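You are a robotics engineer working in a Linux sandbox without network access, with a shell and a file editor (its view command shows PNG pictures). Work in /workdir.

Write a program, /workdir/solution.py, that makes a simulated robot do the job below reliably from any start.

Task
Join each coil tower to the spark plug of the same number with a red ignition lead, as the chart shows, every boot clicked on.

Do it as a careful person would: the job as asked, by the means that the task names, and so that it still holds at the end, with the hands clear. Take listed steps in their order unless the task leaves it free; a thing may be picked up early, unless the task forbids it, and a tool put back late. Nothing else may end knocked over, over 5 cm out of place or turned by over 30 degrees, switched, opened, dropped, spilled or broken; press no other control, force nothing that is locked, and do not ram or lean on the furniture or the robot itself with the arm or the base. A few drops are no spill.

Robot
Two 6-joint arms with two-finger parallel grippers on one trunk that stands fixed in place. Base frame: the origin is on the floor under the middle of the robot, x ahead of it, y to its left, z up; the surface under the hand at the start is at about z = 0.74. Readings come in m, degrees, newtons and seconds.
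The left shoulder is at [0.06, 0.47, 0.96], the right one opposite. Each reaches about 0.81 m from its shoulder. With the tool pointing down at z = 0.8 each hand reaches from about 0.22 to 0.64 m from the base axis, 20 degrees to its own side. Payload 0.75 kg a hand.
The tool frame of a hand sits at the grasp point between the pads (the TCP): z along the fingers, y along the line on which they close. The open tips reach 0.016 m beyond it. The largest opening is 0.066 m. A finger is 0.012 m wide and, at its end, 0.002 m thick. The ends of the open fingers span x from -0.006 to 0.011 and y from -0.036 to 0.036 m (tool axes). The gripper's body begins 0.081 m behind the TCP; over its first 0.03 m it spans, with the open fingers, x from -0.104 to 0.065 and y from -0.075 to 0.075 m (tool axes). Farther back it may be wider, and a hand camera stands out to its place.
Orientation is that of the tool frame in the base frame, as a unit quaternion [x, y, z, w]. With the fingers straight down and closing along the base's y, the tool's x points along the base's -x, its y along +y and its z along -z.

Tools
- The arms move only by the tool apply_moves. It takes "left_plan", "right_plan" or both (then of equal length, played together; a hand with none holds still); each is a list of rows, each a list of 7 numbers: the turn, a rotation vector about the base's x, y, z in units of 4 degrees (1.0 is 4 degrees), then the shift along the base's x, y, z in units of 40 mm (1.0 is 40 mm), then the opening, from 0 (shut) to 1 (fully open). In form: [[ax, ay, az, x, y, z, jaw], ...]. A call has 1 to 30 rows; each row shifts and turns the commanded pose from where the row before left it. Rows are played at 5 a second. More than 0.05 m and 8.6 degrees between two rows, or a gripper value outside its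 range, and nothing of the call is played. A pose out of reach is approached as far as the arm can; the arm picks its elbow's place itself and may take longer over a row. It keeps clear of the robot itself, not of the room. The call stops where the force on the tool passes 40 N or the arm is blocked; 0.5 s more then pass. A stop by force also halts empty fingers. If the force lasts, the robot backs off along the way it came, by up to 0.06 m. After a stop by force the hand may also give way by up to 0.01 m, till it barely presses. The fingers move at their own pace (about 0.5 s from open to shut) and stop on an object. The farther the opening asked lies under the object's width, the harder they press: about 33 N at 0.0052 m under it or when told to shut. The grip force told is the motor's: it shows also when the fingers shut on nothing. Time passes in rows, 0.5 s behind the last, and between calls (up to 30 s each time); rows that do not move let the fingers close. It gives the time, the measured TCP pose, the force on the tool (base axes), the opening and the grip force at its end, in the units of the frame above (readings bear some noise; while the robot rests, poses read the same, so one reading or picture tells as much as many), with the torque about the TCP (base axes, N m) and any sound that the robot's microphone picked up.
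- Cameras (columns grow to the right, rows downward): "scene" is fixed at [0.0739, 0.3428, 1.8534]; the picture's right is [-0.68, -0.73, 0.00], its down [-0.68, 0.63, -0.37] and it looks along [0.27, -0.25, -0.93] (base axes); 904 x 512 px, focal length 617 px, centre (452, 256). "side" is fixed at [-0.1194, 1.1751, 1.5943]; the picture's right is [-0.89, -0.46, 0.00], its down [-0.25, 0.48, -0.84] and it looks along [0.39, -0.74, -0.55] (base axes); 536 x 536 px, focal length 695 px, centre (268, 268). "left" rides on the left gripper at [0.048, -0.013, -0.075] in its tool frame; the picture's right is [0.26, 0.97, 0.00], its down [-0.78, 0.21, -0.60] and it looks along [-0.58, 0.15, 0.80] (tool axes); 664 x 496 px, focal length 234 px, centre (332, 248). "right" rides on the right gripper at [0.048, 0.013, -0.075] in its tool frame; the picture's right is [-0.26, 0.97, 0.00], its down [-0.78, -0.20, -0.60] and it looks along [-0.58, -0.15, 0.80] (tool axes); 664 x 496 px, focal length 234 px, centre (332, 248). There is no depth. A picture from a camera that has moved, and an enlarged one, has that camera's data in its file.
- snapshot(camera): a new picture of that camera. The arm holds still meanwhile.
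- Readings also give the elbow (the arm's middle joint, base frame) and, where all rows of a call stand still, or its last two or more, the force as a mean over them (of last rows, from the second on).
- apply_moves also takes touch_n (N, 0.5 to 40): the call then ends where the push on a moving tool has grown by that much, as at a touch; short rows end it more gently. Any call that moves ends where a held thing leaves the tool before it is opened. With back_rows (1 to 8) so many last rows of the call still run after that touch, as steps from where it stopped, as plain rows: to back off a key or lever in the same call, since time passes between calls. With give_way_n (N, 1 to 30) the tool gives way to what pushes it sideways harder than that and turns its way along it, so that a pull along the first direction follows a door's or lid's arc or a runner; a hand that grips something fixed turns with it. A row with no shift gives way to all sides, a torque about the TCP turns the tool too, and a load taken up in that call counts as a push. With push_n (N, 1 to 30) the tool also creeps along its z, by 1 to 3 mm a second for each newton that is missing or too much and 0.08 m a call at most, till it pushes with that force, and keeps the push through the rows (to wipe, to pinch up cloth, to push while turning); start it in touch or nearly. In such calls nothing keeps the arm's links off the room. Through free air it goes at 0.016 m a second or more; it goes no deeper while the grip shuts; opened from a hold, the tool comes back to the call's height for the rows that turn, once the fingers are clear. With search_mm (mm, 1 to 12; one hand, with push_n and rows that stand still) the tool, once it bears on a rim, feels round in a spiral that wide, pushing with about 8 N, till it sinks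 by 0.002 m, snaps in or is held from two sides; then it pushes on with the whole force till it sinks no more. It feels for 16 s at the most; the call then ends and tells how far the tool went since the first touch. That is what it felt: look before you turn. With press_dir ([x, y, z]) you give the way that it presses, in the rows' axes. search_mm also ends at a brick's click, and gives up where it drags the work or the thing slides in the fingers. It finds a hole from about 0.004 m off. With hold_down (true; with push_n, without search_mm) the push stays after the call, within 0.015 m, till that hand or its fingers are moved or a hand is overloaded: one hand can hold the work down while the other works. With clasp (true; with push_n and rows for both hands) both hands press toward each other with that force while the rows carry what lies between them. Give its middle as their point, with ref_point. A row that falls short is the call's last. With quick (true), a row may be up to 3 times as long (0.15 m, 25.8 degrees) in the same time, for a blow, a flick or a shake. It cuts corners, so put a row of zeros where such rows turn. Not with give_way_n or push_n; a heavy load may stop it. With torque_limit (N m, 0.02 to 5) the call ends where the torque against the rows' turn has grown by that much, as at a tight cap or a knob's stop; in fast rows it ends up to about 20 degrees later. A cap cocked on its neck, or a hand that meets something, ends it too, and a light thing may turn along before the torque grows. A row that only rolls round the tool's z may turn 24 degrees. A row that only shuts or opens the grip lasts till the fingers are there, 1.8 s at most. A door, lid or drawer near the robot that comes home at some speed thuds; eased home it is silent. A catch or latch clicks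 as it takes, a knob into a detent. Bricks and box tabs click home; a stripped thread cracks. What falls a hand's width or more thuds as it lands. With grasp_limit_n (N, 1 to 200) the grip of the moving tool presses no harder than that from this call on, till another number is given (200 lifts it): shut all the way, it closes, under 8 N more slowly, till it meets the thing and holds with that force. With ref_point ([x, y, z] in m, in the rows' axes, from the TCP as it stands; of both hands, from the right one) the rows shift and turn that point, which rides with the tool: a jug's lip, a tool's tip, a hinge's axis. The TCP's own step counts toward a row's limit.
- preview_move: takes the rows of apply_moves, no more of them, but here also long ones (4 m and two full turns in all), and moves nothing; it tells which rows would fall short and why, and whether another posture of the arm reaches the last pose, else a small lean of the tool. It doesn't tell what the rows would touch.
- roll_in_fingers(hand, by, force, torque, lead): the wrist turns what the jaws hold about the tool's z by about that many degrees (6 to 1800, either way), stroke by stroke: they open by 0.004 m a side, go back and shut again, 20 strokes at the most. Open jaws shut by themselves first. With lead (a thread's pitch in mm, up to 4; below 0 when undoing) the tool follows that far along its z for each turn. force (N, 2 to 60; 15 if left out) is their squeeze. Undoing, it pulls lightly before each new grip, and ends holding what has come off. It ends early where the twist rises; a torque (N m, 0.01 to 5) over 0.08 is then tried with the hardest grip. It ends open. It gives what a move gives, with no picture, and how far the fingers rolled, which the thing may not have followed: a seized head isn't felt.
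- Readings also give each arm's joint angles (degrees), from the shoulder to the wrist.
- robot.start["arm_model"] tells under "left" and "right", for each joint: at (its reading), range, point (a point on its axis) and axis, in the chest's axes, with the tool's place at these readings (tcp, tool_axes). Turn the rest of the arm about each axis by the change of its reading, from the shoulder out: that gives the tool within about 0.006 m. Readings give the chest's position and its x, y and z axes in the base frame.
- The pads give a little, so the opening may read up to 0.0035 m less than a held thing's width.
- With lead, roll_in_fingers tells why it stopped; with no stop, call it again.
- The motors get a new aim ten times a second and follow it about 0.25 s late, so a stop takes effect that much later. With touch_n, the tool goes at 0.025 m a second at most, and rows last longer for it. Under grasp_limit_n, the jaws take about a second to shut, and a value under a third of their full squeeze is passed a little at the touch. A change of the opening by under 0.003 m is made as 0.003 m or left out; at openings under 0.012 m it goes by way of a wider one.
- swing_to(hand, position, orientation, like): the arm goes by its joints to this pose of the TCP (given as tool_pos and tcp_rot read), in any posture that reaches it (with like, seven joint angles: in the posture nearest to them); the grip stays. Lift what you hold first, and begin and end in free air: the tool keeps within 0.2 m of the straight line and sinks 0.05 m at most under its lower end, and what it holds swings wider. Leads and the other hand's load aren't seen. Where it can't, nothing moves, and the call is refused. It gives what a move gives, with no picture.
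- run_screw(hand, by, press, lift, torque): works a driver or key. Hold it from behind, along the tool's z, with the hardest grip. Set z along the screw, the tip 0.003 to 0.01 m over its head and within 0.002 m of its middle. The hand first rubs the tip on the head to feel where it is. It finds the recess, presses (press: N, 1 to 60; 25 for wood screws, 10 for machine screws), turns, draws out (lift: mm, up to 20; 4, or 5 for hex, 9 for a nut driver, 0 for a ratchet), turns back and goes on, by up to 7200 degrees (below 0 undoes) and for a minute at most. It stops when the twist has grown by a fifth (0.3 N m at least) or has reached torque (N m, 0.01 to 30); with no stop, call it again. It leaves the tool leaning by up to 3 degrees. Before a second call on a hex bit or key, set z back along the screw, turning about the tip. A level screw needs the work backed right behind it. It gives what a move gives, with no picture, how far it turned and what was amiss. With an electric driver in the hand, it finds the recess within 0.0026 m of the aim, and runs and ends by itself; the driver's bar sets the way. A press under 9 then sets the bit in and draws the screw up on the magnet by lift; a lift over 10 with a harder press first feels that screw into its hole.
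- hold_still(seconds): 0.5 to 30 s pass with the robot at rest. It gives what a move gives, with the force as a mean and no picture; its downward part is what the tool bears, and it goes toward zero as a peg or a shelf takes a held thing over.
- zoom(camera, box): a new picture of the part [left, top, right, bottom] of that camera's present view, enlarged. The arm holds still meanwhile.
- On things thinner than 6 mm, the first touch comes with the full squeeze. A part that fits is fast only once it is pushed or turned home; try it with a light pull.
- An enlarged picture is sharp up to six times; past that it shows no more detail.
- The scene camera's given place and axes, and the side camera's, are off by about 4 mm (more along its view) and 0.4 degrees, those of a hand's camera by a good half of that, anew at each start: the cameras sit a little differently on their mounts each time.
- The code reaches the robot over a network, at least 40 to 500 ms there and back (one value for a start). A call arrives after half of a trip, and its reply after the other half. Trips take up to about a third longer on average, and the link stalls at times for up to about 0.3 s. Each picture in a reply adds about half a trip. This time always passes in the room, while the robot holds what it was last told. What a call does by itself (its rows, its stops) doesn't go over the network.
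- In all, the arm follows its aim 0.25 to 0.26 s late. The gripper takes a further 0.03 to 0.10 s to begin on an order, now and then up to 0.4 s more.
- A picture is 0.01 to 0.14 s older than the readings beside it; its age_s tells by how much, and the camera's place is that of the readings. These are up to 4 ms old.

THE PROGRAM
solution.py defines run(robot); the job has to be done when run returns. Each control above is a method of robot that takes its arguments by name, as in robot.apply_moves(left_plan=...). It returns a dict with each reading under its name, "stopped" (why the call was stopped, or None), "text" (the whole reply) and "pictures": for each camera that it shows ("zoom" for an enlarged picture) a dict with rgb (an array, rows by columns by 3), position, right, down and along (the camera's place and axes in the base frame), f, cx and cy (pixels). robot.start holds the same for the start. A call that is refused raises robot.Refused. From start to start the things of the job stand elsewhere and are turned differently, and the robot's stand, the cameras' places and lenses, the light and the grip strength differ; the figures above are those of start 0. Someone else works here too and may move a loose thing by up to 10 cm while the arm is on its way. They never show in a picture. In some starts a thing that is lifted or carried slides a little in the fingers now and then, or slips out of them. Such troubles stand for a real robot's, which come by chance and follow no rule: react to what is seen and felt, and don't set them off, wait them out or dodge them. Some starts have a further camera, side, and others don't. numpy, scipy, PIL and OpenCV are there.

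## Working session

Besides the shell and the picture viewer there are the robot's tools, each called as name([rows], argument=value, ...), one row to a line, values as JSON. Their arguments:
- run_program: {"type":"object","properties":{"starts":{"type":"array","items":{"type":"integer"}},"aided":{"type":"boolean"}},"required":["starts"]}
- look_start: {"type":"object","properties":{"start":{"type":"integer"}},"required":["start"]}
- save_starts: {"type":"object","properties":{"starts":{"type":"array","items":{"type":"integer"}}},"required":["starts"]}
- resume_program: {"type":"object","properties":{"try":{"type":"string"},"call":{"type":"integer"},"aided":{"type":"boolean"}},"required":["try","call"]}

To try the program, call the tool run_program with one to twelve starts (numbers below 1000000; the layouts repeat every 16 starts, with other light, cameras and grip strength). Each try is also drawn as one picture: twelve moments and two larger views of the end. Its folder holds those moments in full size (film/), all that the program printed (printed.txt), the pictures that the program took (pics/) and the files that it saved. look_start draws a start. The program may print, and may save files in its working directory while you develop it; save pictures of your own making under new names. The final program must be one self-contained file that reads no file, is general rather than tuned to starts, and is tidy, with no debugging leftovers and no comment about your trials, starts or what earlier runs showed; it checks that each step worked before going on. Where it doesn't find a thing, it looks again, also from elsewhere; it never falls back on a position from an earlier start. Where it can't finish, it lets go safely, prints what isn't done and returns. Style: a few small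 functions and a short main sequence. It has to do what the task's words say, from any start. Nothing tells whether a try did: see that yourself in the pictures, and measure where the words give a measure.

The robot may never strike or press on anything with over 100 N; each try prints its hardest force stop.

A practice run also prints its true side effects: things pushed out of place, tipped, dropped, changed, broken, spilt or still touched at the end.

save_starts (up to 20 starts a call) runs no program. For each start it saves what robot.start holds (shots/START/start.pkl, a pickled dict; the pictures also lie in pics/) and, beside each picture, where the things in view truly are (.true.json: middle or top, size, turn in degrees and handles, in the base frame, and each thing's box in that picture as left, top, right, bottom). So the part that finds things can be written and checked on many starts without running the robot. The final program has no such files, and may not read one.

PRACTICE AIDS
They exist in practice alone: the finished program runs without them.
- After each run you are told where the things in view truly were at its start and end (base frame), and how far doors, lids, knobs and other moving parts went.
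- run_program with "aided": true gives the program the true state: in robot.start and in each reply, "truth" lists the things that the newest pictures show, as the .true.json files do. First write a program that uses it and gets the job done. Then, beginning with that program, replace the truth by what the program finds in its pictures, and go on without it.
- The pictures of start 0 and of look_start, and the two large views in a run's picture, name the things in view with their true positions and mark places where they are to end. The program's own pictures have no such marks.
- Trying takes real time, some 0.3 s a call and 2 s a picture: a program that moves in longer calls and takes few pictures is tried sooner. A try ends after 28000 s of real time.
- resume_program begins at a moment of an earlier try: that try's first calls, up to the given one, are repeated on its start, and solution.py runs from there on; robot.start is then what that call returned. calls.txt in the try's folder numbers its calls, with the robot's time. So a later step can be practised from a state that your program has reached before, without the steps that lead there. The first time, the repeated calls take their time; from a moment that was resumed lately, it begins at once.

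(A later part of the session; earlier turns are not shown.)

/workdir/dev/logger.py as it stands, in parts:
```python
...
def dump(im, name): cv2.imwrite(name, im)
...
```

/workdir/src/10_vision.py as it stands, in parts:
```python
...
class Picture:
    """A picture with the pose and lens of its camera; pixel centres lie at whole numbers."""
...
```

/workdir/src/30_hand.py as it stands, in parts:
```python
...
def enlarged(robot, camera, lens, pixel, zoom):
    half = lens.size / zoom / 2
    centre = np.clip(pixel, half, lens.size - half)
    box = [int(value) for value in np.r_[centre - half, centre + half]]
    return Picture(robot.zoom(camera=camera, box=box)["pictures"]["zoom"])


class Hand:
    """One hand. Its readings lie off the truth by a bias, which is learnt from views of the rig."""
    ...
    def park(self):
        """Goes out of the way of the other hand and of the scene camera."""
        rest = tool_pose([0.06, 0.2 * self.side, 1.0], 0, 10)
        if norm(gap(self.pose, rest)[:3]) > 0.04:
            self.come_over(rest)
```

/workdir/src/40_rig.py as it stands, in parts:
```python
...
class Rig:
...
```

```bash
cd /workdir && ls && cat mk.sh && wc -l src/*.py dev/*.py && cat src/00_head.py src/10_vision.py
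```

```text
__pycache__
dev
mk.sh
pics
runs
shots
solution.py
src
start0
#!/bin/sh
# mk.sh eN : dev build with logger ; mk.sh : final build
cd /workdir
if [ -n "$1" ]; then cat src/*.py | sed 's/^def run(robot):/def real_run(robot):/' > solution.py; cat dev/logger.py dev/$1.py >> solution.py; else cat src/*.py | grep -v "# DEV$" > solution.py; fi
python3 -m py_compile solution.py && wc -l solution.py
   13 src/00_head.py
  216 src/10_vision.py
   78 src/20_models.py
  126 src/30_hand.py
   87 src/40_rig.py
   30 dev/a2.py
   31 dev/arm.py
   59 dev/ba1.py
   26 dev/ba2.py
   29 dev/ba3.py
   34 dev/ba4.py
   14 dev/ba5.py
   23 dev/ba6.py
   20 dev/ba7.py
   14 dev/ba8.py
   78 dev/base.py
   31 dev/e1.py
   27 dev/e2.py
   29 dev/e3.py
   18 dev/e4.py
   21 dev/e5.py
   92 dev/e6.py
   24 dev/e7.py
    8 dev/e8.py
   15 dev/lib.py
   41 dev/logger.py
   80 dev/mdl.py
   11 dev/t1.py
   14 dev/t2.py
   23 dev/t3.py
   16 dev/t4.py
   22 dev/t5.py
   32 dev/util.py
 1382 total
"""Joins each coil tower to the spark plug of the same number with an ignition lead."""
from collections import namedtuple
from itertools import permutations, product

import cv2
import numpy as np
from numpy.linalg import inv, norm
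from scipy.spatial.transform import Rotation

MM = 0.001
EDGE_NOISE = 2.0


# ---------------------------------------------------------------- geometry

def turn(vector):
    """Rotation matrix of a rotation vector."""
    return cv2.Rodrigues(np.asarray(vector, float))[0]


def turn_of(matrix):
    """Rotation vector of a rotation matrix."""
    return Rotation.from_matrix(matrix).as_rotvec()


def frame(position=(0, 0, 0), axes=np.eye(3)):
    pose = np.eye(4)
    pose[:3, :3], pose[:3, 3] = axes, position
    return pose


def heading(yaw, pitch=0.0, roll=0.0):
    """Axes whose x points along yaw, raised by pitch, and rolled about itself (degrees)."""
    return Rotation.from_euler("ZXY", [yaw, roll, -pitch], degrees=True).as_matrix()


def yaw_of(vector):
    return np.degrees(np.arctan2(vector[1], vector[0]))


def place(pose, points):
    return np.asarray(points, float) @ pose[:3, :3].T + pose[:3, 3]


def gap(pose, goal):
    """The shift and the turn, in base axes, that take a pose to a goal."""
    return np.r_[goal[:3, 3] - pose[:3, 3], turn_of(goal[:3, :3] @ pose[:3, :3].T)]


def moved(pose, way):
    return frame(pose[:3, 3] + way[:3], turn(way[3:]) @ pose[:3, :3])


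def unit(vector):
    return vector / np.maximum(norm(vector, axis=-1, keepdims=True), 1e-12)


class Picture:
    """A picture with the pose and lens of its camera; pixel centres lie at whole numbers."""

    def __init__(self, data):
        self.rgb = data["rgb"].astype(np.float32)
        self.size = np.array(self.rgb.shape[1::-1])
        self.f, self.centre = data["f"], np.array([data["cx"], data["cy"]]) - 0.5
        axes = np.column_stack([data["right"], data["down"], data["along"]])
        self.pose = frame(data["position"], Rotation.from_matrix(axes).as_matrix())

    def local(self, points):
        return (np.asarray(points) - self.pose[:3, 3]) @ self.pose[:3, :3]

    def pixels(self, points):
        local = self.local(points)
        return self.centre + self.f * local[..., :2] / np.maximum(local[..., 2:], 1e-4)

    def holds(self, pixels, margin=0):
        return ((pixels >= margin) & (pixels <= self.size - 1 - margin)).all(-1)

    def blurred(self, sigma):
        return cv2.GaussianBlur(self.rgb, (0, 0), sigma)


def sample(image, pixels):
    """The image's values at a two-dimensional array of pixel positions."""
    return cv2.remap(image, pixels.astype(np.float32), None, cv2.INTER_LINEAR, borderMode=cv2.BORDER_REPLICATE)


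# ---------------------------------------------------------------- fitting outlines to pictures

# A part is a convex solid or a flat polygon. Its cue lists the changes of colour that may be
# met on leaving it; a part without a cue only hides others. Later parts hide earlier ones.
Part = namedtuple("Part", "points cue name flat", defaults=[False])
Edges = namedtuple("Edges", "points normals cues names")
Fit = namedtuple("Fit", "pose share spread")

LIGHTER, GREENER, YELLOWER = np.array([[1 / 3, 1 / 3, 1 / 3], [-1.5, 2, -0.5], [0.5, 0.5, -1]])
BRIGHT, DARK, RED, BRASS = ([cue] * 4 for cue in (-LIGHTER, LIGHTER, GREENER / 2, -YELLOWER))
NEUTRAL = [GREENER, -GREENER / 2, LIGHTER / 2, -LIGHTER / 2]
DULL = [GREENER, -GREENER / 2, LIGHTER / 2, LIGHTER / 2]


def outline(parts, pose, picture, hidden=None, spacing=4):
    """The visible points of the parts' outlines, with their outward normals in the picture."""
    owner = np.full(picture.size[::-1], -1, np.int16)
    ranks, found = {}, []
    for part in parts:
        world = place(pose, part.points[:, :3])
        corners = picture.pixels(world)
        if picture.local(world)[:, 2].min() < 0.004 or (corners.max(0) < 0).any() or (corners.min(0) > picture.size).any():
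            continue
        ring = np.arange(len(corners)) if part.flat else cv2.convexHull(corners.astype(np.float32), returnPoints=False)[:, 0]
        if cv2.contourArea(corners[ring].astype(np.float32), True) < 0:
            ring = ring[::-1]
        rank = ranks.setdefault(part.name, len(ranks))
        cv2.fillPoly(owner, [np.round(corners[ring] * 4).astype(np.int32)], rank, shift=2)
        if part.cue is not None:
            sides = corners[np.roll(ring, -1)] - corners[ring]
            ends = np.r_[0, np.cumsum(norm(sides, axis=1))]
            along = np.arange(spacing / 2, ends[-1], spacing)
            side = np.searchsorted(ends, along) - 1
            share = ((along - ends[side]) / np.diff(ends)[side])[:, None]
            points = part.points[ring[side]] * (1 - share) + part.points[np.roll(ring, -1)[side]] * share
            found.append((points, unit(sides[side])[:, ::-1] * [1, -1], np.tile(part.cue, (len(side), 1, 1)), np.full(len(side), rank)))
    if not found:
        return Edges(np.zeros((0, 3)), np.zeros((0, 2)), np.zeros((0, 4, 3)), np.array([], str))
    if hidden is not None:
        owner[hidden] = len(ranks)
    points, normals, cues, rank = map(np.concatenate, zip(*found))
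    pixels = picture.pixels(place(pose, points[:, :3]))
    inner, outer = (owner[tuple(np.clip(np.round(pixels + k * normals), 0, picture.size - 1).astype(int).T[::-1])] for k in (-1, 2))
    seen = picture.holds(pixels, 4) & (inner <= rank) & (outer < rank)
    return Edges(points[seen], normals[seen], cues[seen].astype(np.float32), np.array(list(ranks))[rank[seen]])


def cover(parts, pose, picture, margin=0):
    """The pixels that convex parts take up."""
    mask = np.zeros(picture.size[::-1], np.uint8)
    for part in parts:
        corners = np.clip(picture.pixels(place(pose, part.points[:, :3])), -3e4, 3e4)
        cv2.fillConvexPoly(mask, cv2.convexHull(np.round(corners).astype(np.int32)), 1)
    return cv2.dilate(mask, np.ones((2 * margin + 1,) * 2, np.uint8)) > 0


def contrast(inside, outside, cues):
    """How strongly the colour changes from inside to outside in a way that the cues allow."""
    change = ((outside - inside) @ cues.transpose(0, 2, 1)).max(-1)
    return change / ((inside + outside).mean(-1, keepdims=True).mean(1) / 2 + 25)


def search(parts, poses, picture, hidden=None, blur=2.0, count=250):
    """Of poses that lie close together, the one whose outline suits the picture best, and its score."""
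    edges = outline(parts, poses[len(poses) // 2], picture, hidden)
    if len(edges.points) < 10:
        return poses[len(poses) // 2], 0.0
    pick = slice(None, None, 1 + len(edges.points) // count)
    points, step, cues = edges.points[pick], edges.normals[pick, None] * blur, edges.cues[pick]
    image, scores = picture.blurred(blur / 2), []
    for batch in np.array_split(poses, 1 + len(poses) // 2000):
        pixels = picture.pixels((batch[:, :3, :3] @ points.T + batch[:, :3, 3:]).transpose(2, 0, 1))
        inside, outside = sample(image, pixels - step), sample(image, pixels + step)
        change = ((outside - inside) @ cues.transpose(0, 2, 1)).max(-1) / ((inside + outside).mean(-1) / 2 + 25)
        scores.append((np.tanh(change / 0.3) * picture.holds(pixels)).mean(0))
    scores = np.concatenate(scores)
    return poses[scores.argmax()], scores.max()


def pose_grid(pose, shifts, step, turns=(0,), axis=(0, 0, 1)):
    """Poses round a given one: shifted along up to three base vectors and turned about its origin."""
    offsets = np.zeros((1, 3))
    for shift in np.asarray(shifts, float):
        count = int(round(norm(shift) / step))
        offsets = (offsets[:, None] + np.linspace(-1, 1, 2 * count + 1)[:, None] * shift).reshape(-1, 3)
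    poses = np.array([frame(pose[:3, 3], turn(np.radians(angle) * np.asarray(axis)) @ pose[:3, :3]) for angle in turns])
    poses = np.repeat(poses, len(offsets), 0)
    poses[:, :3, 3] += np.tile(offsets, (len(turns), 1))
    return poses


def match(edges, pose, picture, image, reach):
    """For each outline point: the pixel of the picture's edge near it, and that edge's weight."""
    pixels = picture.pixels(place(pose, edges.points[:, :3]))
    offsets = np.arange(-reach - 2, reach + 2.1, 0.5)
    line = pixels[:, None] + offsets[:, None] * edges.normals[:, None]
    across = edges.normals[:, None, ::-1] * [1, -1]
    colours = sum(sample(image, line + k * across) for k in (-1.5, 0, 1.5)) / 3
    strength = contrast(colours[:, :-6], colours[:, 6:], edges.cues)
    before, middle, after = strength[:, :-2], strength[:, 1:-1], strength[:, 2:]
    offsets = offsets[4:-4]
    merit = np.where((middle > before) & (middle >= after), middle, 0) * np.exp(-0.7 * (offsets / reach) ** 2)
    best = np.arange(len(pixels)), merit.argmax(1)
    bend = np.minimum(before[best] - 2 * middle[best] + after[best], -1e-6)
    offset = offsets[best[1]] + 0.25 * np.clip((before[best] - after[best]) / bend, -1, 1)
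    return pixels + offset[:, None] * edges.normals, np.clip((merit[best] - 0.04) / 0.16, 0, 1)


def refine(parts, start, views, sigma, prior=None, reaches=(8, 5, 3, 3)):
    """Fits a pose to the edges in (picture, hidden) views. sigma: how far it may differ from the
    prior, as shifts (m) along and turns (degrees) about its own axes."""
    pose, prior = start, start if prior is None else prior
    firmness = np.diag(1 / np.r_[sigma[:3], np.radians(sigma[3:])] ** 2)
    images = [picture.blurred(0.8) for picture, _ in views]
    for reach in reaches:
        sets = []
        for (picture, hidden), image in zip(views, images):
            edges = outline(parts, pose, picture, hidden)
            if len(edges.points):
                sets.append((picture, edges, *match(edges, pose, picture, image, reach)))
        if not sets:
            return Fit(start, 0.0, inv(firmness))
        for scale in reach * np.array([1, 0.6, 0.4, 0.3]):
            slope, miss, weight = map(np.concatenate, zip(*[(*misfit(pose, *s[:3]), s[3]) for s in sets]))
            weight = weight / (1 + (miss / scale) ** 2) ** 2
            certainty = slope.T * (weight / EDGE_NOISE ** 2)
            back = inv(pose) @ prior
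            spread = inv(certainty @ slope + firmness)
            step = spread @ (certainty @ miss + firmness @ np.r_[back[:3, 3], turn_of(back[:3, :3])])
            pose = pose @ frame(step[:3], turn(step[3:]))
    return Fit(pose, weight.mean(), spread)


def misfit(pose, picture, edges, targets):
    """How the outline points move along their normals as the pose changes, and how far they have to."""
    points = edges.points[:, :3]
    world = place(pose, points)
    local = picture.local(world)
    slope = np.c_[edges.normals, -(edges.normals * local[:, :2]).sum(1) / local[:, 2]] * picture.f / local[:, 2:]
    slope = slope @ picture.pose[:3, :3].T @ pose[:3, :3]
    return np.c_[slope, np.cross(points, slope)], ((targets - picture.pixels(world)) * edges.normals).sum(1)
```

```bash
cd /workdir && cat src/20_models.py src/30_hand.py src/40_rig.py
```

```text
# ---------------------------------------------------------------- shapes (mm)

# The rig's x is the way a boot is pushed, from the tips of the posts; its z is 0 at their axes.
TABLE, POST_HEIGHT = 0.74, 0.05
Kind = namedtuple("Kind", "name hand posts face seat radius length hold profile")
GREY = Kind("tower", "left", (165, 125, 85, 45), 27.9, 0.0207, 0.0096, 0.044, 0.020,
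            [(0, 10.1), (3.1, 10.2), (4.2, 9.6), (29.4, 9.6), (31.1, 10.2), (33, 10.2), (40, 5.2), (44, 4.8)])
BLACK = Kind("plug", "right", (-35, -80, -125, -170), 51.8, 0.036, 0.0086, 0.060, 0.034,
             [(0, 9.1), (3.2, 9.2), (4.2, 8.6), (45.2, 8.6), (46.7, 9.3), (48.7, 9.3), (56, 5.2), (60, 4.8)])
DIGITS = {
    1: [(-1.6, 9.8), (-6.3, 6.8), (-6.3, 3.6), (-1.6, 6.4), (-1.6, -6.7), (-6.4, -6.7), (-6.4, -9.7), (7, -9.7),
        (7, -6.7), (2.4, -6.7), (2.4, 9.8)],
    2: [(-3.9, 9), (-5.8, 7.2), (-6.8, 4.1), (-3.1, 3.9), (-2.3, 5.8), (-0.2, 6.7), (1.8, 5.9), (2.3, 4.2), (1.4, 2),
        (-4, -2.8), (-6, -5.3), (-7.1, -7.3), (-7.1, -9.8), (6.3, -9.8), (6.3, -6.7), (-2.5, -6.7), (-1.1, -4.8),
        (4, -0.5), (5.6, 1.7), (6.2, 4.5), (5.4, 7.4), (3.7, 8.9), (-0.3, 9.9)],
    3: [(-0.3, 9.9), (-3.7, 9.2), (-6, 7.4), (-6.9, 4.5), (-3.2, 4.2), (-2.3, 6.2), (-0.3, 6.8), (1.6, 5.9), (2.2, 4.2),
        (1.3, 2.3), (-2.4, 1.8), (-2.4, -1.3), (0.4, -1.5), (2, -2.3), (2.6, -4), (1.6, -6), (-0.6, -6.6), (-2.6, -5.8),
        (-3.5, -3.7), (-7.4, -4.1), (-6.4, -7.1), (-4.3, -8.9), (-0.5, -9.8), (3.6, -9), (5.8, -6.9), (6.5, -3.9),
        (5.5, -1.3), (2.5, 0.2), (5.2, 2), (6.1, 4.7), (5.4, 7.4), (3.4, 9.2)],
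    4: [(0.9, 9.9), (-7.6, -2.7), (-7.6, -5.7), (1.2, -5.7), (1.2, -9.8), (5, -9.8), (5, -5.7), (7.6, -5.7), (7.6, -2.7),
        (5, -2.7), (5, 9.9)]}


def block(x, y, z, rounding=0):
    corners = np.array(list(product(x, y, z)), float)
    inward = np.sign(corners.mean(0) - corners)[:, None]
    arc = unit(np.array(list(product(range(3), repeat=3))[1:], float)) if rounding else np.zeros((1, 3))
    return (corners[:, None] + rounding * inward * (1 - arc)).reshape(-1, 3) * MM


def turned(profile, y=0):
    """A solid of revolution about x, from (x, radius) pairs."""
    angles = np.arange(32) * np.pi / 16
    return np.concatenate([np.c_[np.full(32, x), y + r * np.cos(angles), r * np.sin(angles)] for x, r in profile]) * MM


def digit_shape(kind, y, number):
    points = np.array(DIGITS[number])
    corners = np.c_[np.full(len(points), kind.face), y - 0.2 - points[:, 0], 29.8 + points[:, 1]] * MM
    return Part(corners, BRIGHT if kind is GREY else DARK, f"digit {y}", True)


def rig_shape(numbers):
    """The rig; numbers maps the y of a post to the digit over it, where that is known."""
    spans = [(y, y + 51.1) for y in np.arange(-4, 4) * 51.1]
    parts = [Part(block((24.5, 110), span, (-49.8, -41.4)), DULL, "base") for span in spans]
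    parts += [Part(block((84, 90.2), span, (-41.4, 71.4)), RED, "back") for span in spans]
    parts += [Part(block((84, 84), (-85, 85), (53.2, 69.4)), BRIGHT, "label"),
              Part(block((51.8, 84), (-194.6, -9.9), (-41.4, 46), 3.2), NEUTRAL, "head"),
              Part(block((27.9, 84), (20.2, 189.6), (-41.4, 45.9), 6), DULL, "coil"),
              Part(block((39, 74), (50, 159), (45.9, 51)), None, "lid")]
    parts += [digit_shape(kind, y, numbers[y]) for kind in (GREY, BLACK) for y in kind.posts if y in numbers]
    for y in GREY.posts:
        parts += [Part(turned([(4.4, 4.7), (7.3, 6.2), (20.7, 6.2)], y), BRIGHT, f"post {y}"),
                  Part(turned([(0, 2.6), (0.5, 3), (4.4, 3)], y), BRASS, f"tip {y}")]
    for y in BLACK.posts:
        parts += [Part(turned([(4.2, 3.3), (9.7, 5.2), (36.2, 5.2)], y), BRIGHT, f"post {y}"),
                  Part(turned([(-2, 3.2), (4.2, 3.2)], y), None, f"tip {y}")]
    return parts


def boot_shape(kind, opening=1.0):
    """A boot, squashed to the jaws' opening, and the start of its lead. x points out of its mouth."""
    rings, squash = [(-x, r) for x, r in kind.profile], min(1, (opening + 0.3 * MM) / (2 * kind.radius))
    parts = [Part(turned(rings[a:b]) * [1, squash, 1], NEUTRAL, "boot") for a, b in ((0, 3), (2, 4), (3, 7), (6, 8))]
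    return parts + [Part(turned([(rings[-1][0], 3.8), (rings[-1][0] - 10, 4.5)]), None, "lead")]


def finger_shapes(opening):
    """Both fingers in the tool's frame."""
    blade = np.array([(-1.9, 0, 15.2), (7.9, 0, 15.2), (-1.9, 2.2, 15.2), (7.9, 2.2, 15.2), (18.9, 5.7, -38.5),
                      (18.9, 24.9, -38.5), (-25.2, 6.1, -53.3), (-25.2, 26.2, -53.3)]) * MM
    knuckle = turned([(7.1, 8.9), (26.2, 8.9)])[:, [1, 0, 2]] + np.array([18.1, 0, -50.6]) * MM
    pieces = (blade, DULL), (knuckle, DULL), (block((-22, 19.5), (6, 26.2), (-72, -55)), None)
    return [Part((points + [0, opening / 2, 0]) * [1, side, 1], cue, f"finger {side}")
            for side in (-1, 1) for points, cue in pieces]


# ---------------------------------------------------------------- hands

DOWN = frame(axes=np.diag([-1.0, 1, -1]))
FULL_OPENING, WRIST, REACH = 0.066, 0.2, 0.57


class Trouble(Exception):
    """A step did not work."""


def tool_pose(position, yaw=0.0, pitch=0.0, roll=0.0):
    """The fingers point down, then forward by pitch, then to the left by roll."""
    return frame(position, heading(yaw, pitch, roll)) @ DOWN


def raised(pose, height):
    return frame([0, 0, height]) @ pose


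def ahead(pose, distance):
    return pose @ frame([distance, 0, 0])


def enlarged(robot, camera, lens, pixel, zoom):
    half = lens.size / zoom / 2
    centre = np.clip(pixel, half, lens.size - half)
    box = [int(value) for value in np.r_[centre - half, centre + half]]
    return Picture(robot.zoom(camera=camera, box=box)["pictures"]["zoom"])


class Hand:
    """One hand. Its readings lie off the truth by a bias, which is learnt from views of the rig."""

    def __init__(self, robot, name):
        self.robot, self.name, self.reply = robot, name, robot.start
        self.side = 1 if name == "left" else -1
        self.shoulder = np.array([0.06, 0.47 * self.side, 0.96])
        self.jaw, self.bias = self.opening / FULL_OPENING, np.zeros(6)
        self.lens = Picture(robot.start["pictures"][name])
        self.mount = self.find_mount()

    def reading(self, key):
        return np.array(self.reply[f"{self.name}_{key}"])

    @property
    def read_pose(self):
        return frame(self.reading("tool_pos"), Rotation.from_quat(self.reading("tcp_rot")).as_matrix())

    @property
    def pose(self):
        return moved(self.read_pose, self.bias)

    @property
    def opening(self):
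        return float(self.reading("gripper_width"))

    def stretch(self, pose):
        """The distance from the shoulder to the wrist with the tool at a pose."""
        return norm(place(pose, [0, 0, -WRIST]) - self.shoulder)

    def unwound_yaw(self, pose):
        """The tool's yaw, counted the way round that the last joint allows."""
        bearing = yaw_of(pose[:3, 3] - self.shoulder)
        return bearing + (yaw_of(pose[:3, 1]) - bearing + 90) % 360 - 180

    def find_mount(self):
        """The camera's true pose in the tool's frame, from where it sees the fingers."""
        fingers = finger_shapes(self.opening)
        tool, _ = search(fingers, pose_grid(self.pose, 6 * MM * np.eye(3), MM), self.lens, blur=3)
        fit = refine(fingers, tool, [(self.lens, None)], [3 * MM] * 3 + [0.4] * 3, self.pose, (5, 4, 3, 3))
        return inv(fit.pose) @ self.lens.pose

    def look(self, point, zoom):
        """An enlarged picture round a point, and the pixels in it that the fingers hide."""
        self.lens.pose = self.pose @ self.mount
        picture = enlarged(self.robot, self.name, self.lens, self.lens.pixels(point), zoom)
        picture.pose = self.lens.pose
        return picture, cover(finger_shapes(self.opening), self.pose, picture, int(picture.f / 90))

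    def align(self, seen, true):
        """Corrects the bias from where a thing of known pose was seen."""
        self.bias = gap(self.read_pose, true @ inv(seen) @ self.pose)

    def play(self, steps, **options):
        """Plays steps of shift (m) and turn (radians)."""
        rows = [[*np.degrees(step[3:]) / 4, *step[:3] / 0.04, self.jaw] for step in steps]
        self.reply = self.robot.apply_moves(**{f"{self.name}_plan": np.array(rows).tolist()}, **options)
        if self.reply["stopped"]:
            raise Trouble(self.reply["stopped"])

    def move(self, goal, pace=0.03):
        """Goes straight to a pose, by no more than pace metres a row."""
        way = gap(self.read_pose, moved(goal, -self.bias))
        spin = np.radians(self.unwound_yaw(goal) - self.unwound_yaw(self.pose))
        count = int(np.ceil(max(norm(way[:3]) / pace, norm(way[3:]) / (4 * pace), 0.5)))
        if abs(spin) > 2 or count > 30:
            self.move(moved(self.pose, np.r_[way[:3], [0, 0, spin] if abs(spin) > 2 else way[3:]] / 2), pace)
            self.move(goal, pace)
        else:
            self.play([way / count] * count)

    def grip(self, opening):
        self.jaw = min(1.0, opening / FULL_OPENING)
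        self.play([np.zeros(6)])

    def press(self, direction, force, seconds, **options):
        self.play([np.zeros(6)] * int(seconds * 5), push_n=force, press_dir=list(map(float, direction)), **options)

    def rise(self, height):
        if self.pose[2, 3] < height - 0.01:
            self.move(raised(self.pose, height - self.pose[2, 3]), 0.02)

    def come_over(self, pose):
        """Goes to a place over a pose, by a way that keeps clear of the rig and the shoulder."""
        self.rise(0.92)
        if (self.pose[0, 3] < 0.2) != (pose[0, 3] < 0.2) and max(abs(self.pose[1, 3]), abs(pose[1, 3])) > 0.3:
            self.move(tool_pose([0.3, 0.25 * self.side, 0.97], 0, 15), 0.04)
        self.move(raised(pose, max(0, 0.92 - pose[2, 3])), 0.04)

    def park(self):
        """Goes out of the way of the other hand and of the scene camera."""
        rest = tool_pose([0.06, 0.2 * self.side, 1.0], 0, 10)
        if norm(gap(self.pose, rest)[:3]) > 0.04:
            self.come_over(rest)


# ---------------------------------------------------------------- the rig

PAD = np.array([3, 0, 8]) * MM
PITCH = 22


def grasp_pose(spot, pitch=PITCH, roll=0):
    """The tool's pose that has a spot on a boot or lead between the finger tips."""
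    return spot @ tool_pose((0, 0, 0), 0, pitch, roll) @ frame(-PAD)


def usual_hold(kind):
    """A boot's pose in the tool's frame."""
    return inv(grasp_pose(frame([-kind.hold, 0, 0])))


class Post:
    """A tower or plug: its pose at the tip, its number, and the bias of its hand there."""

    def __init__(self, kind, y, rig):
        self.kind, self.y, self.pose = kind, y, rig @ frame([0, y * MM, 0])
        self.number, self.bias, self.booted = None, None, False

    def __str__(self):
        return f"{self.kind.name} {self.number}"

    def tool_for(self, hand, held, depth):
        """The tool's pose that has a held boot so deep on the post, leaning as far as the reach asks."""
        for lean in range(0, 41, 4):
            tool = frame(axes=heading(0, 0, -hand.side * lean)) @ inv(held)
            if hand.stretch(ahead(self.pose, self.kind.seat + 0.005) @ tool) < REACH:
                return ahead(self.pose, depth) @ tool
        raise Trouble(f"{self} is out of reach")


class Rig:
    def __init__(self, robot):
        self.pose = self.find(robot)
        self.posts = [Post(kind, y, self.pose) for kind in (GREY, BLACK) for y in kind.posts]

    @staticmethod
    def find(robot):
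        shape, middle = rig_shape({}), frame([0.5, 0, TABLE + POST_HEIGHT])
        poses = pose_grid(middle, [[0.14, 0, 0], [0, 0.2, 0]], 5 * MM, range(-16, 17, 2))
        for camera in ("scene", "side", "scene"):
            if camera in robot.start["pictures"]:
                picture = Picture(robot.snapshot(camera=camera)["pictures"][camera])
                pose, score = search(shape, poses, picture, blur=2.5, count=150)
                if score > 0.5:
                    return refine(shape, pose, [(picture, None)], [0.02, 0.02, MM, 0.2, 0.2, 5], None, (4, 3, 2, 2)).pose
        raise Trouble("the rig is not to be seen")

    def shape(self):
        """The rig with the digits that have been read and the boots that are on."""
        boots = [Part(turned([(-50, 14), (post.kind.seat / MM, 11)], post.y), None, "boots") for post in self.posts if post.booted]
        return rig_shape({post.y: post.number for post in self.posts if post.number}) + boots

    def sight(self, hand, post):
        """Looks at a post as its boot will, learns the hand's bias there, and rates each digit."""
        hand.jaw = 1.0
        view = raised(post.tool_for(hand, usual_hold(post.kind), -0.04), 0.012)
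        for shift in ((0, 0, 0), (-0.015, 0.01, 0.01), (-0.01, -0.01, 0.02)):
            hand.move(frame(shift) @ view, 0.02)
            picture, hidden = hand.look(place(post.pose, [0.02, 0, 0.01]), 2)
            poses = pose_grid(post.pose, 0.03 * picture.pose[:3, :2].T, 1.5 * MM, (-4, 0, 4), picture.pose[:3, 2])
            pose, _ = search(self.shape(), poses @ inv(post.pose) @ self.pose, picture, hidden, picture.f / 150)
            fit = refine(self.shape(), pose, [(picture, hidden)], [0.02] * 3 + [5] * 3, None, (16, 12, 8, 5, 3))
            poses = pose_grid(fit.pose, 1.5 * MM * fit.pose[:3, 1:3].T, 0.5 * MM)
            scores = {number: search([digit_shape(post.kind, post.y, number)], poses, picture, hidden)[1] for number in DIGITS}
            note("sight", post.y, fit, scores, picture, hidden, self, hand)  # DEV
            if fit.share > 0.4 and max(scores.values()) > 0.5:
                hand.align(fit.pose, self.pose)
                post.bias = hand.bias
                return scores
        raise Trouble(f"a {post.kind.name} is not to be made out")

    def read(self, hand):
        """Reads the numbers of the posts on a hand's side."""
        posts = sorted((post for post in self.posts if post.kind.hand == hand.name), key=lambda post: -abs(post.y))
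        hand.come_over(posts[0].tool_for(hand, usual_hold(posts[0].kind), -0.06))
        scores = [self.sight(hand, post) for post in posts]
        numbers = max(permutations(DIGITS), key=lambda order: sum(map(dict.get, scores, order)))
        for post, number in zip(posts, numbers):
            post.number = number
        hand.park()
```

```bash
cd /workdir && cat dev/logger.py dev/lib.py dev/util.py dev/e8.py dev/e6.py
```

```text
import pickle, time
np.set_printoptions(precision=4, suppress=True, linewidth=200)
class Logged:
    def __init__(s, robot):
        s.r, s.start, s.Refused, s.log = robot, robot.start, robot.Refused, []
    def __getattr__(s, name):
        def call(**kw):
            r = getattr(s.r, name)(**kw)
            s.log.append((name, kw, {k: v for k, v in r.items() if k != 'pictures'}))
            if r.get('stopped'): print('STOP', len(s.log), r['stopped'])
            return r
        return call
    def save(s): pickle.dump((s.log, {k: v for k, v in s.start.items() if k != 'pictures'}), open('log.pkl', 'wb'))
def ypr(T):
    e = Rotation.from_matrix(T[:3, :3]).as_euler('ZXY', degrees=True); return np.round([e[0], -e[2], e[1]], 1)
def show(h, tag=''):
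    print(tag, len(h.robot.log), h.name, 't', h.reply['time_s'], h.pose[:3, 3], ypr(h.pose @ DOWN), 'F', h.reading('force'), 'w', h.opening, h.reading('joint angles'))
def dump(im, name): cv2.imwrite(name, im)
def draw(parts,T,pic,hid=None,im=None,gamma=.7):
    if im is None: im=np.ascontiguousarray((255*(pic.rgb/255)**gamma).astype(np.uint8)[:,:,::-1])
    e=outline(parts,T,pic,hid)
    if len(e.points):
        t,w=match(e,T,pic,pic.blurred(.8),3);J,m=misfit(T,pic,e,t)
        for q,a,b in zip(pic.pixels(place(T,e.points[:,:3])),w,m): cv2.circle(im,tuple(np.round(q).astype(int)),1,(0,255,255) if a>.3 and abs(b)<1.2 else (255,0,255),-1)
    return im
def run(robot):
    robot = Logged(robot)
    try: experiment(robot)
    finally: robot.save()
N = [0]
def rel(A, B):
    D = inv(A) @ B; return f'{np.round(D[:3, 3] * 1000, 1)} {ypr(D)}'
def dbg(im, tag):
    N[0] += 1; cv2.imwrite(f'd{N[0]:03d}_{tag}.jpg', im); return N[0]
def note(what, *a):
    if what == 'sight':
        y, fit, scores, pic, hid, rig, h = a; P = frame([0, y * MM, 0])
        print('sight', dbg(draw(rig.shape(), fit.pose, pic, hid), 'sight'), y, round(fit.share, 2), rel(rig.pose @ P, fit.pose @ P), np.round(list(scores.values()), 2), np.round(h.bias[:3] * 1000, 1), np.round(np.degrees(h.bias[3:]), 1), ypr(h.pose @ DOWN))
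    else: note2(what, *a)
import sys,glob,pickle,json,time; sys.path.insert(0,'/workdir/dev')
exec(''.join(open(f).read() for f in sorted(glob.glob('/workdir/src/*.py'))))
import util
np.set_printoptions(precision=3,suppress=True,linewidth=200)
def bgr(pic,gamma=.7): return np.ascontiguousarray((255*(pic.rgb/255)**gamma).astype(np.uint8)[:,:,::-1])
def draw(parts,T,pic,hid=None,im=None,gamma=.7):
    if im is None: im=bgr(pic,gamma)
    e=outline(parts,T,pic,hid)
    if len(e.points):
        t,w=match(e,T,pic,pic.blurred(.8),3);J,m=misfit(T,pic,e,t)
        for q,a,b in zip(pic.pixels(place(T,e.points[:,:3])),w,m): cv2.circle(im,tuple(np.round(q).astype(int)),1,(0,255,255) if a>.3 and abs(b)<1.2 else (255,0,255),-1)
    return im
def pic(f): return Picture(util.load(f))
def ypr(T):
    e=Rotation.from_matrix(T[:3,:3]).as_euler('ZXY',degrees=True); return np.array([e[0],-e[2],e[1]])
import numpy as np, json, cv2, pickle, glob
def load(path):
    path=path.replace('.png','').replace('.json','')
    p=json.load(open(path+'.json'))
    for k in ('position','right','down','along'): p[k]=np.array(p[k])
    p['rgb']=cv2.imread(path+'.png')[:,:,::-1].copy()
    return p
def ray(p,u,v):
    d=p['along']+p['right']*(u-p['cx'])/p['f']+p['down']*(v-p['cy'])/p['f']
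    return d/np.linalg.norm(d)
def tri(obs):
    A=np.zeros((3,3));b=np.zeros(3)
    for p,u,v in obs:
        d=ray(p,u,v);M=np.eye(3)-np.outer(d,d);A+=M;b+=M@p['position']
    return np.linalg.solve(A,b)
def onz(p,u,v,z):
    d=ray(p,u,v);return p['position']+d*(z-p['position'][2])/d[2]
def proj(p,X):
    d=np.asarray(X,float)-p['position'];z=d@p['along']
    return np.stack([p['cx']+p['f']*(d@p['right'])/z,p['cy']+p['f']*(d@p['down'])/z],-1)
def montage(files,out,cols=2,w=None):
    ims=[cv2.imread(f) if isinstance(f,str) else f for f in files]
    h0,w0=ims[0].shape[:2]
    w=w or w0; h=int(h0*w/w0)
    o=[]
    for f,i in zip(files,ims):
        s=min(w/i.shape[1],h/i.shape[0]); j=cv2.resize(i,None,fx=s,fy=s,interpolation=cv2.INTER_AREA)[:h,:w]
        c=np.zeros((h,w,3),np.uint8); c[:j.shape[0],:j.shape[1]]=j
        if isinstance(f,str): cv2.putText(c,f.split('/')[-1][:-4],(3,14),0,0.5,(0,255,255),1)
        o.append(c)
    while len(o)%cols: o.append(np.zeros_like(o[0]))
    cv2.imwrite(out,np.vstack([np.hstack(o[i:i+cols]) for i in range(0,len(o),cols)]))
def experiment(robot):
    L, R = Hand(robot, 'left'), Hand(robot, 'right')
    L.park(); R.park()
    rig = Rig(robot); lens = Picture(robot.start['pictures']['scene'])
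    for u, v in product((.25, .75), repeat=2): enlarged(robot, 'scene', lens, lens.size * [u, v], 2)
    pickle.dump(rig.pose, open('rig.pkl', 'wb'))
    rig.read(L); rig.read(R)
    print([p.number for p in rig.posts])
PAD = np.array([3, 0, 8]) * MM
def grasp_pose(spot, pitch, roll): return spot @ tool_pose((0, 0, 0), 0, pitch, roll) @ frame(-PAD)
def up(pose, dz): return frame([0, 0, dz]) @ pose
def rel(A, B):
    D = inv(A) @ B; return np.round(D[:3, 3] * 1000, 1), ypr(D)
N = [0]
def dbg(parts, pose, pic, hid, tag):
    N[0] += 1; dump(draw(parts, pose, pic, hid), f'd{N[0]:03d}_{tag}.png')
def boot_truth(r, near):
    t = min([t for t in r['truth'] if 'boot' in t['name']], key=lambda t: norm(np.array(t['centre'][:2]) - near))
    k = GREY if 'grey' in t['name'] else BLACK
    return k, frame(t['centre'], heading((t['yaw'] + 180) % 180 - 90)) @ frame([k.length / 2, 0, 0])
def find_boot(h, kind, guess):
    pic, hid = h.look(place(guess, [-kind.length / 2, 0, 0]), 2.2)
    S = boot_shape(kind); ray = unit(guess[:3, 3] - pic.pose[:3, 3])
    G = np.concatenate([pose_grid(frame(ray * d) @ guess, [[.026, 0, 0], [0, .026, 0]], 2 * MM, range(-12, 13, 4)) for d in (-.012, 0, .012)])
    T, s = search(S, G, pic, hid, pic.f / 100, 120)
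    fit = refine(S, T, [(pic, hid)], [.01, .01, .01, .01, 5, 6], None, (12, 8, 5, 3))
    print('boot', round(s, 2), round(fit.share, 2), rel(guess, fit.pose)); dbg(S, fit.pose, pic, hid, 'boot')
    return fit.pose
def pick(h, kind, guess, back, pitch=22, roll=0):
    spot = frame([-back, 0, 0])
    h.jaw = .036 / FULL_OPENING
    hover = up(grasp_pose(guess @ spot @ frame([-.015, 0, 0]), pitch, roll), .04)
    h.move(up(hover, .06)); h.move(hover, .015)
    boot = find_boot(h, kind, guess)
    G = grasp_pose(boot @ spot, pitch, roll)
    h.move(up(G, .022), .01); h.move(up(G, .008), .005); print('pre', rel(G, h.pose), h.reading('force'))
    h.press([0, 0, -1], 2, 1.6); print('down', rel(G, h.pose), h.reading('force'))
    h.grip(0); print('shut', rel(G, h.pose), h.reading('force'), h.opening)
    held = inv(h.pose) @ boot
    h.move(up(h.pose, .06), .015); show(h, 'lifted')
    return inv(grasp_pose(spot, pitch, 0))
def inspect(h, kind, held):
    guess = h.pose @ held
    pic, hid = h.look(place(guess, [-kind.length / 2, 0, 0]), 2.5)
    S = boot_shape(kind); pad = place(h.pose, PAD)
    G = np.concatenate([pose_grid(frame(pad, turn(guess[:3, 1] * np.radians(a))) @ frame(-pad) @ guess, [guess[:3, 0] * .012, guess[:3, 2] * .005], MM) for a in range(-15, 16, 3)])
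    T, s = search(S, G, pic, hid, pic.f / 130, 150)
    fit = refine(S, T, [(pic, hid)], [.004, .001, .003, .01, 4, 1.5], None, (8, 5, 3, 3))
    print('held', round(s, 2), round(fit.share, 2), rel(guess, fit.pose), np.sqrt(np.diag(fit.spread))[:3] * 1000); dbg(S, fit.pose, pic, hid, 'held')
    return inv(h.pose) @ fit.pose
def lean_for(h, post, kind, held):
    for lean in range(0, 36, 5):
        L = frame(axes=heading(0, 0, -h.side * lean))
        if h.stretch(post @ frame([kind.seat + .012, 0, 0]) @ L @ inv(held)) < .565: break
    return L
def experiment(robot):
    L, R = Hand(robot, 'left'), Hand(robot, 'right')
    scene = Picture(robot.start['pictures']['scene']); S = rig_shape({})
    T, s = search(S, pose_grid(frame([.5, 0, .79]), [[.1, 0, 0], [0, .15, 0]], .005, range(-16, 17, 2)), scene, None, 2.5, 150)
    rig = refine(S, T, [(scene, None)], [.02, .02, .001, .2, .2, 5], reaches=(4, 3, 2, 2)).pose
    R.move(tool_pose([0.06, -0.2, 1.0], 0, 10))
    numbers = dict(zip(GREY.posts + BLACK.posts, (4, 1, 3, 2, 1, 2, 3, 4))); S = rig_shape(numbers)
    for h, kind, back, y, near in ((L, GREY, .02, 85, (.62, .372)), (R, BLACK, .03, -80, (.42, -.2))):
        post = frame([0, y * MM, 0]); held = inv(grasp_pose(frame([-back, 0, 0]), 22, 0))
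        lean = lean_for(h, rig @ post, kind, held)
        goal = rig @ post @ frame([-.04, 0, 0]) @ lean @ inv(held)
        h.jaw = 1; h.move(up(goal, .1)); h.move(goal, .02); show(h, 'tour')
        pic, hid = h.look(place(rig @ post, [.02, 0, .01]), 2)
        G = pose_grid(rig @ post, .025 * pic.pose[:3, :2].T, 1.5 * MM, (-4, 0, 4), pic.pose[:3, 2]) @ inv(post)
        T, s = search(S, G, pic, hid, pic.f / 150)
        fit = refine(S, T, [(pic, hid)], [.02] * 3 + [5] * 3, None, (16, 12, 8, 5, 3)); seen = fit.pose
        print('rig', round(s, 2), round(fit.share, 2), rel(rig @ post, seen @ post)); dbg(S, seen, pic, hid, 'rig')
        h.move(up(h.pose, .1))
        k, guess = boot_truth(robot.start, near)
        held = pick(h, kind, guess, back)
        h.move(frame([rig[0, 3] - .1, h.pose[1, 3], .86], h.pose[:3, :3]), .02)
        at = lambda x, dy=0: seen @ post @ frame([x, dy, 0]) @ lean @ inv(held)
        h.move(up(at(-.08), .04), .02); h.move(at(-.075), .01); show(h, 'stage')
        held = inspect(h, kind, held)
        for x, dy in ((-.045, -h.side * .008), (-.03, -h.side * .008), (-.02, 0)):
            h.move(at(x, dy), .008); print('at', rel(seen @ post, h.pose @ held))
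            pic, hid = h.look(place(seen @ post, [0, 0, .005]), 2.5)
            hid2 = hid | cover(boot_shape(kind), h.pose @ held, pic, 6)
            fit = refine(S, seen, [(pic, hid2)], [.003] * 3 + [.3] * 3, None, (8, 5, 3, 3))
            bf = refine(boot_shape(kind), h.pose @ held, [(pic, hid)], [.001, .0005, .001, .01, 1, .5], None, (5, 3, 3))
            print('  rig again', round(fit.share, 2), rel(seen @ post, fit.pose @ post), 'boot', round(bf.share, 2), rel(h.pose @ held, bf.pose))
            N[0] += 1; dump(draw(boot_shape(kind), bf.pose, pic, hid, draw(S, fit.pose, pic, hid2)), f'd{N[0]:03d}_both.png')
        seen = fit.pose
        for x in (-.012, -.006, 0, .005, .010, .015):
            h.move(at(x), .004); print('at', x, rel(seen @ post, h.pose @ held), h.reading('force'))
        h.look(place(seen @ post, [0, 0, .005]), 2.5)
        for i in range(8):
            ok = h.play([np.r_[.002, 0, 0, 0, 0, 0]] * 2); print('push', rel(seen @ post, h.pose @ held), h.reading('force'), h.opening, [l for l in h.reply['text'].split('\n') if 'sound' in l or 'click' in l], [k for k in h.reply if 'sound' in k])
            if not ok or h.reading('force')[0] < -28: break
        h.look(place(seen @ post, [0, 0, .005]), 2.5)
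        h.move(frame([-.006, 0, 0]) @ h.pose, .004); print('eased', rel(seen @ post, h.pose @ held), h.reading('force'))
        h.grip(.028); h.move(h.pose @ frame([0, 0, -.04]), .01); h.grip(.06)
        h.look(place(seen @ post, [0, 0, .005]), 2.5)
        h.move(up(h.pose, .1)); h.move(tool_pose([0.06, 0.2 * h.side, 1.0], 0, 10))
        enlarged(robot, 'scene', scene, rig[:3, 3], 2)
```

```bash
cd /workdir && sed -i 's|self.jaw, self.bias = self.opening / FULL_OPENING, np.zeros(6)|self.jaw, self.bias = min(1.0, self.opening / FULL_OPENING), np.zeros(6)|' src/30_hand.py && cat > dev/e9.py <<'EOF'
def experiment(robot):
    L, R = Hand(robot, 'left'), Hand(robot, 'right')
    L.park(); R.park()
    rig = Rig(robot); lens = Picture(robot.start['pictures']['scene'])
    for u, v in product((.25, .75), repeat=2): enlarged(robot, 'scene', lens, lens.size * [u, v], 2)
    pickle.dump((rig.pose, robot.start['truth']), open('rig.pkl', 'wb'))
EOF
./mk.sh e9; ls runs/012_*; ls runs/012_start16/pics
```

```text
567 solution.py
runs/012_start16:
calls.txt
d001_sight.jpg
d002_sight.jpg
d003_sight.jpg
d004_sight.jpg
d005_sight.jpg
d006_sight.jpg
d007_sight.jpg
d008_sight.jpg
film
film.png
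log.pkl
pics
printed.txt
rig.pkl
solution.py

runs/012_start17:
calls.txt
d001_sight.jpg
d002_sight.jpg
d003_sight.jpg
d004_sight.jpg
d005_sight.jpg
d006_sight.jpg
d007_sight.jpg
d008_sight.jpg
film
film.png
log.pkl
pics
printed.txt
rig.pkl
solution.py

runs/012_start18:
calls.txt
d001_sight.jpg
d002_sight.jpg
d003_sight.jpg
d004_sight.jpg
d005_sight.jpg
d006_sight.jpg
d007_sight.jpg
d008_sight.jpg
film
film.png
log.pkl
pics
printed.txt
rig.pkl
solution.py

runs/012_start19:
film
film.png
log.pkl
pics
printed.txt
solution.py
000_left.json
000_left.png
000_right.json
000_right.png
000_scene.json
000_scene.png
000_side.json
000_side.png
003_scene.json
003_scene.png
004_zoom.json
004_zoom.png
005_zoom.json
005_zoom.png
006_zoom.json
006_zoom.png
007_zoom.json
007_zoom.png
011_zoom.json
011_zoom.png
013_zoom.json
013_zoom.png
015_zoom.json
015_zoom.png
018_zoom.json
018_zoom.png
024_zoom.json
024_zoom.png
027_zoom.json
027_zoom.png
029_zoom.json
029_zoom.png
031_zoom.json
031_zoom.png
```

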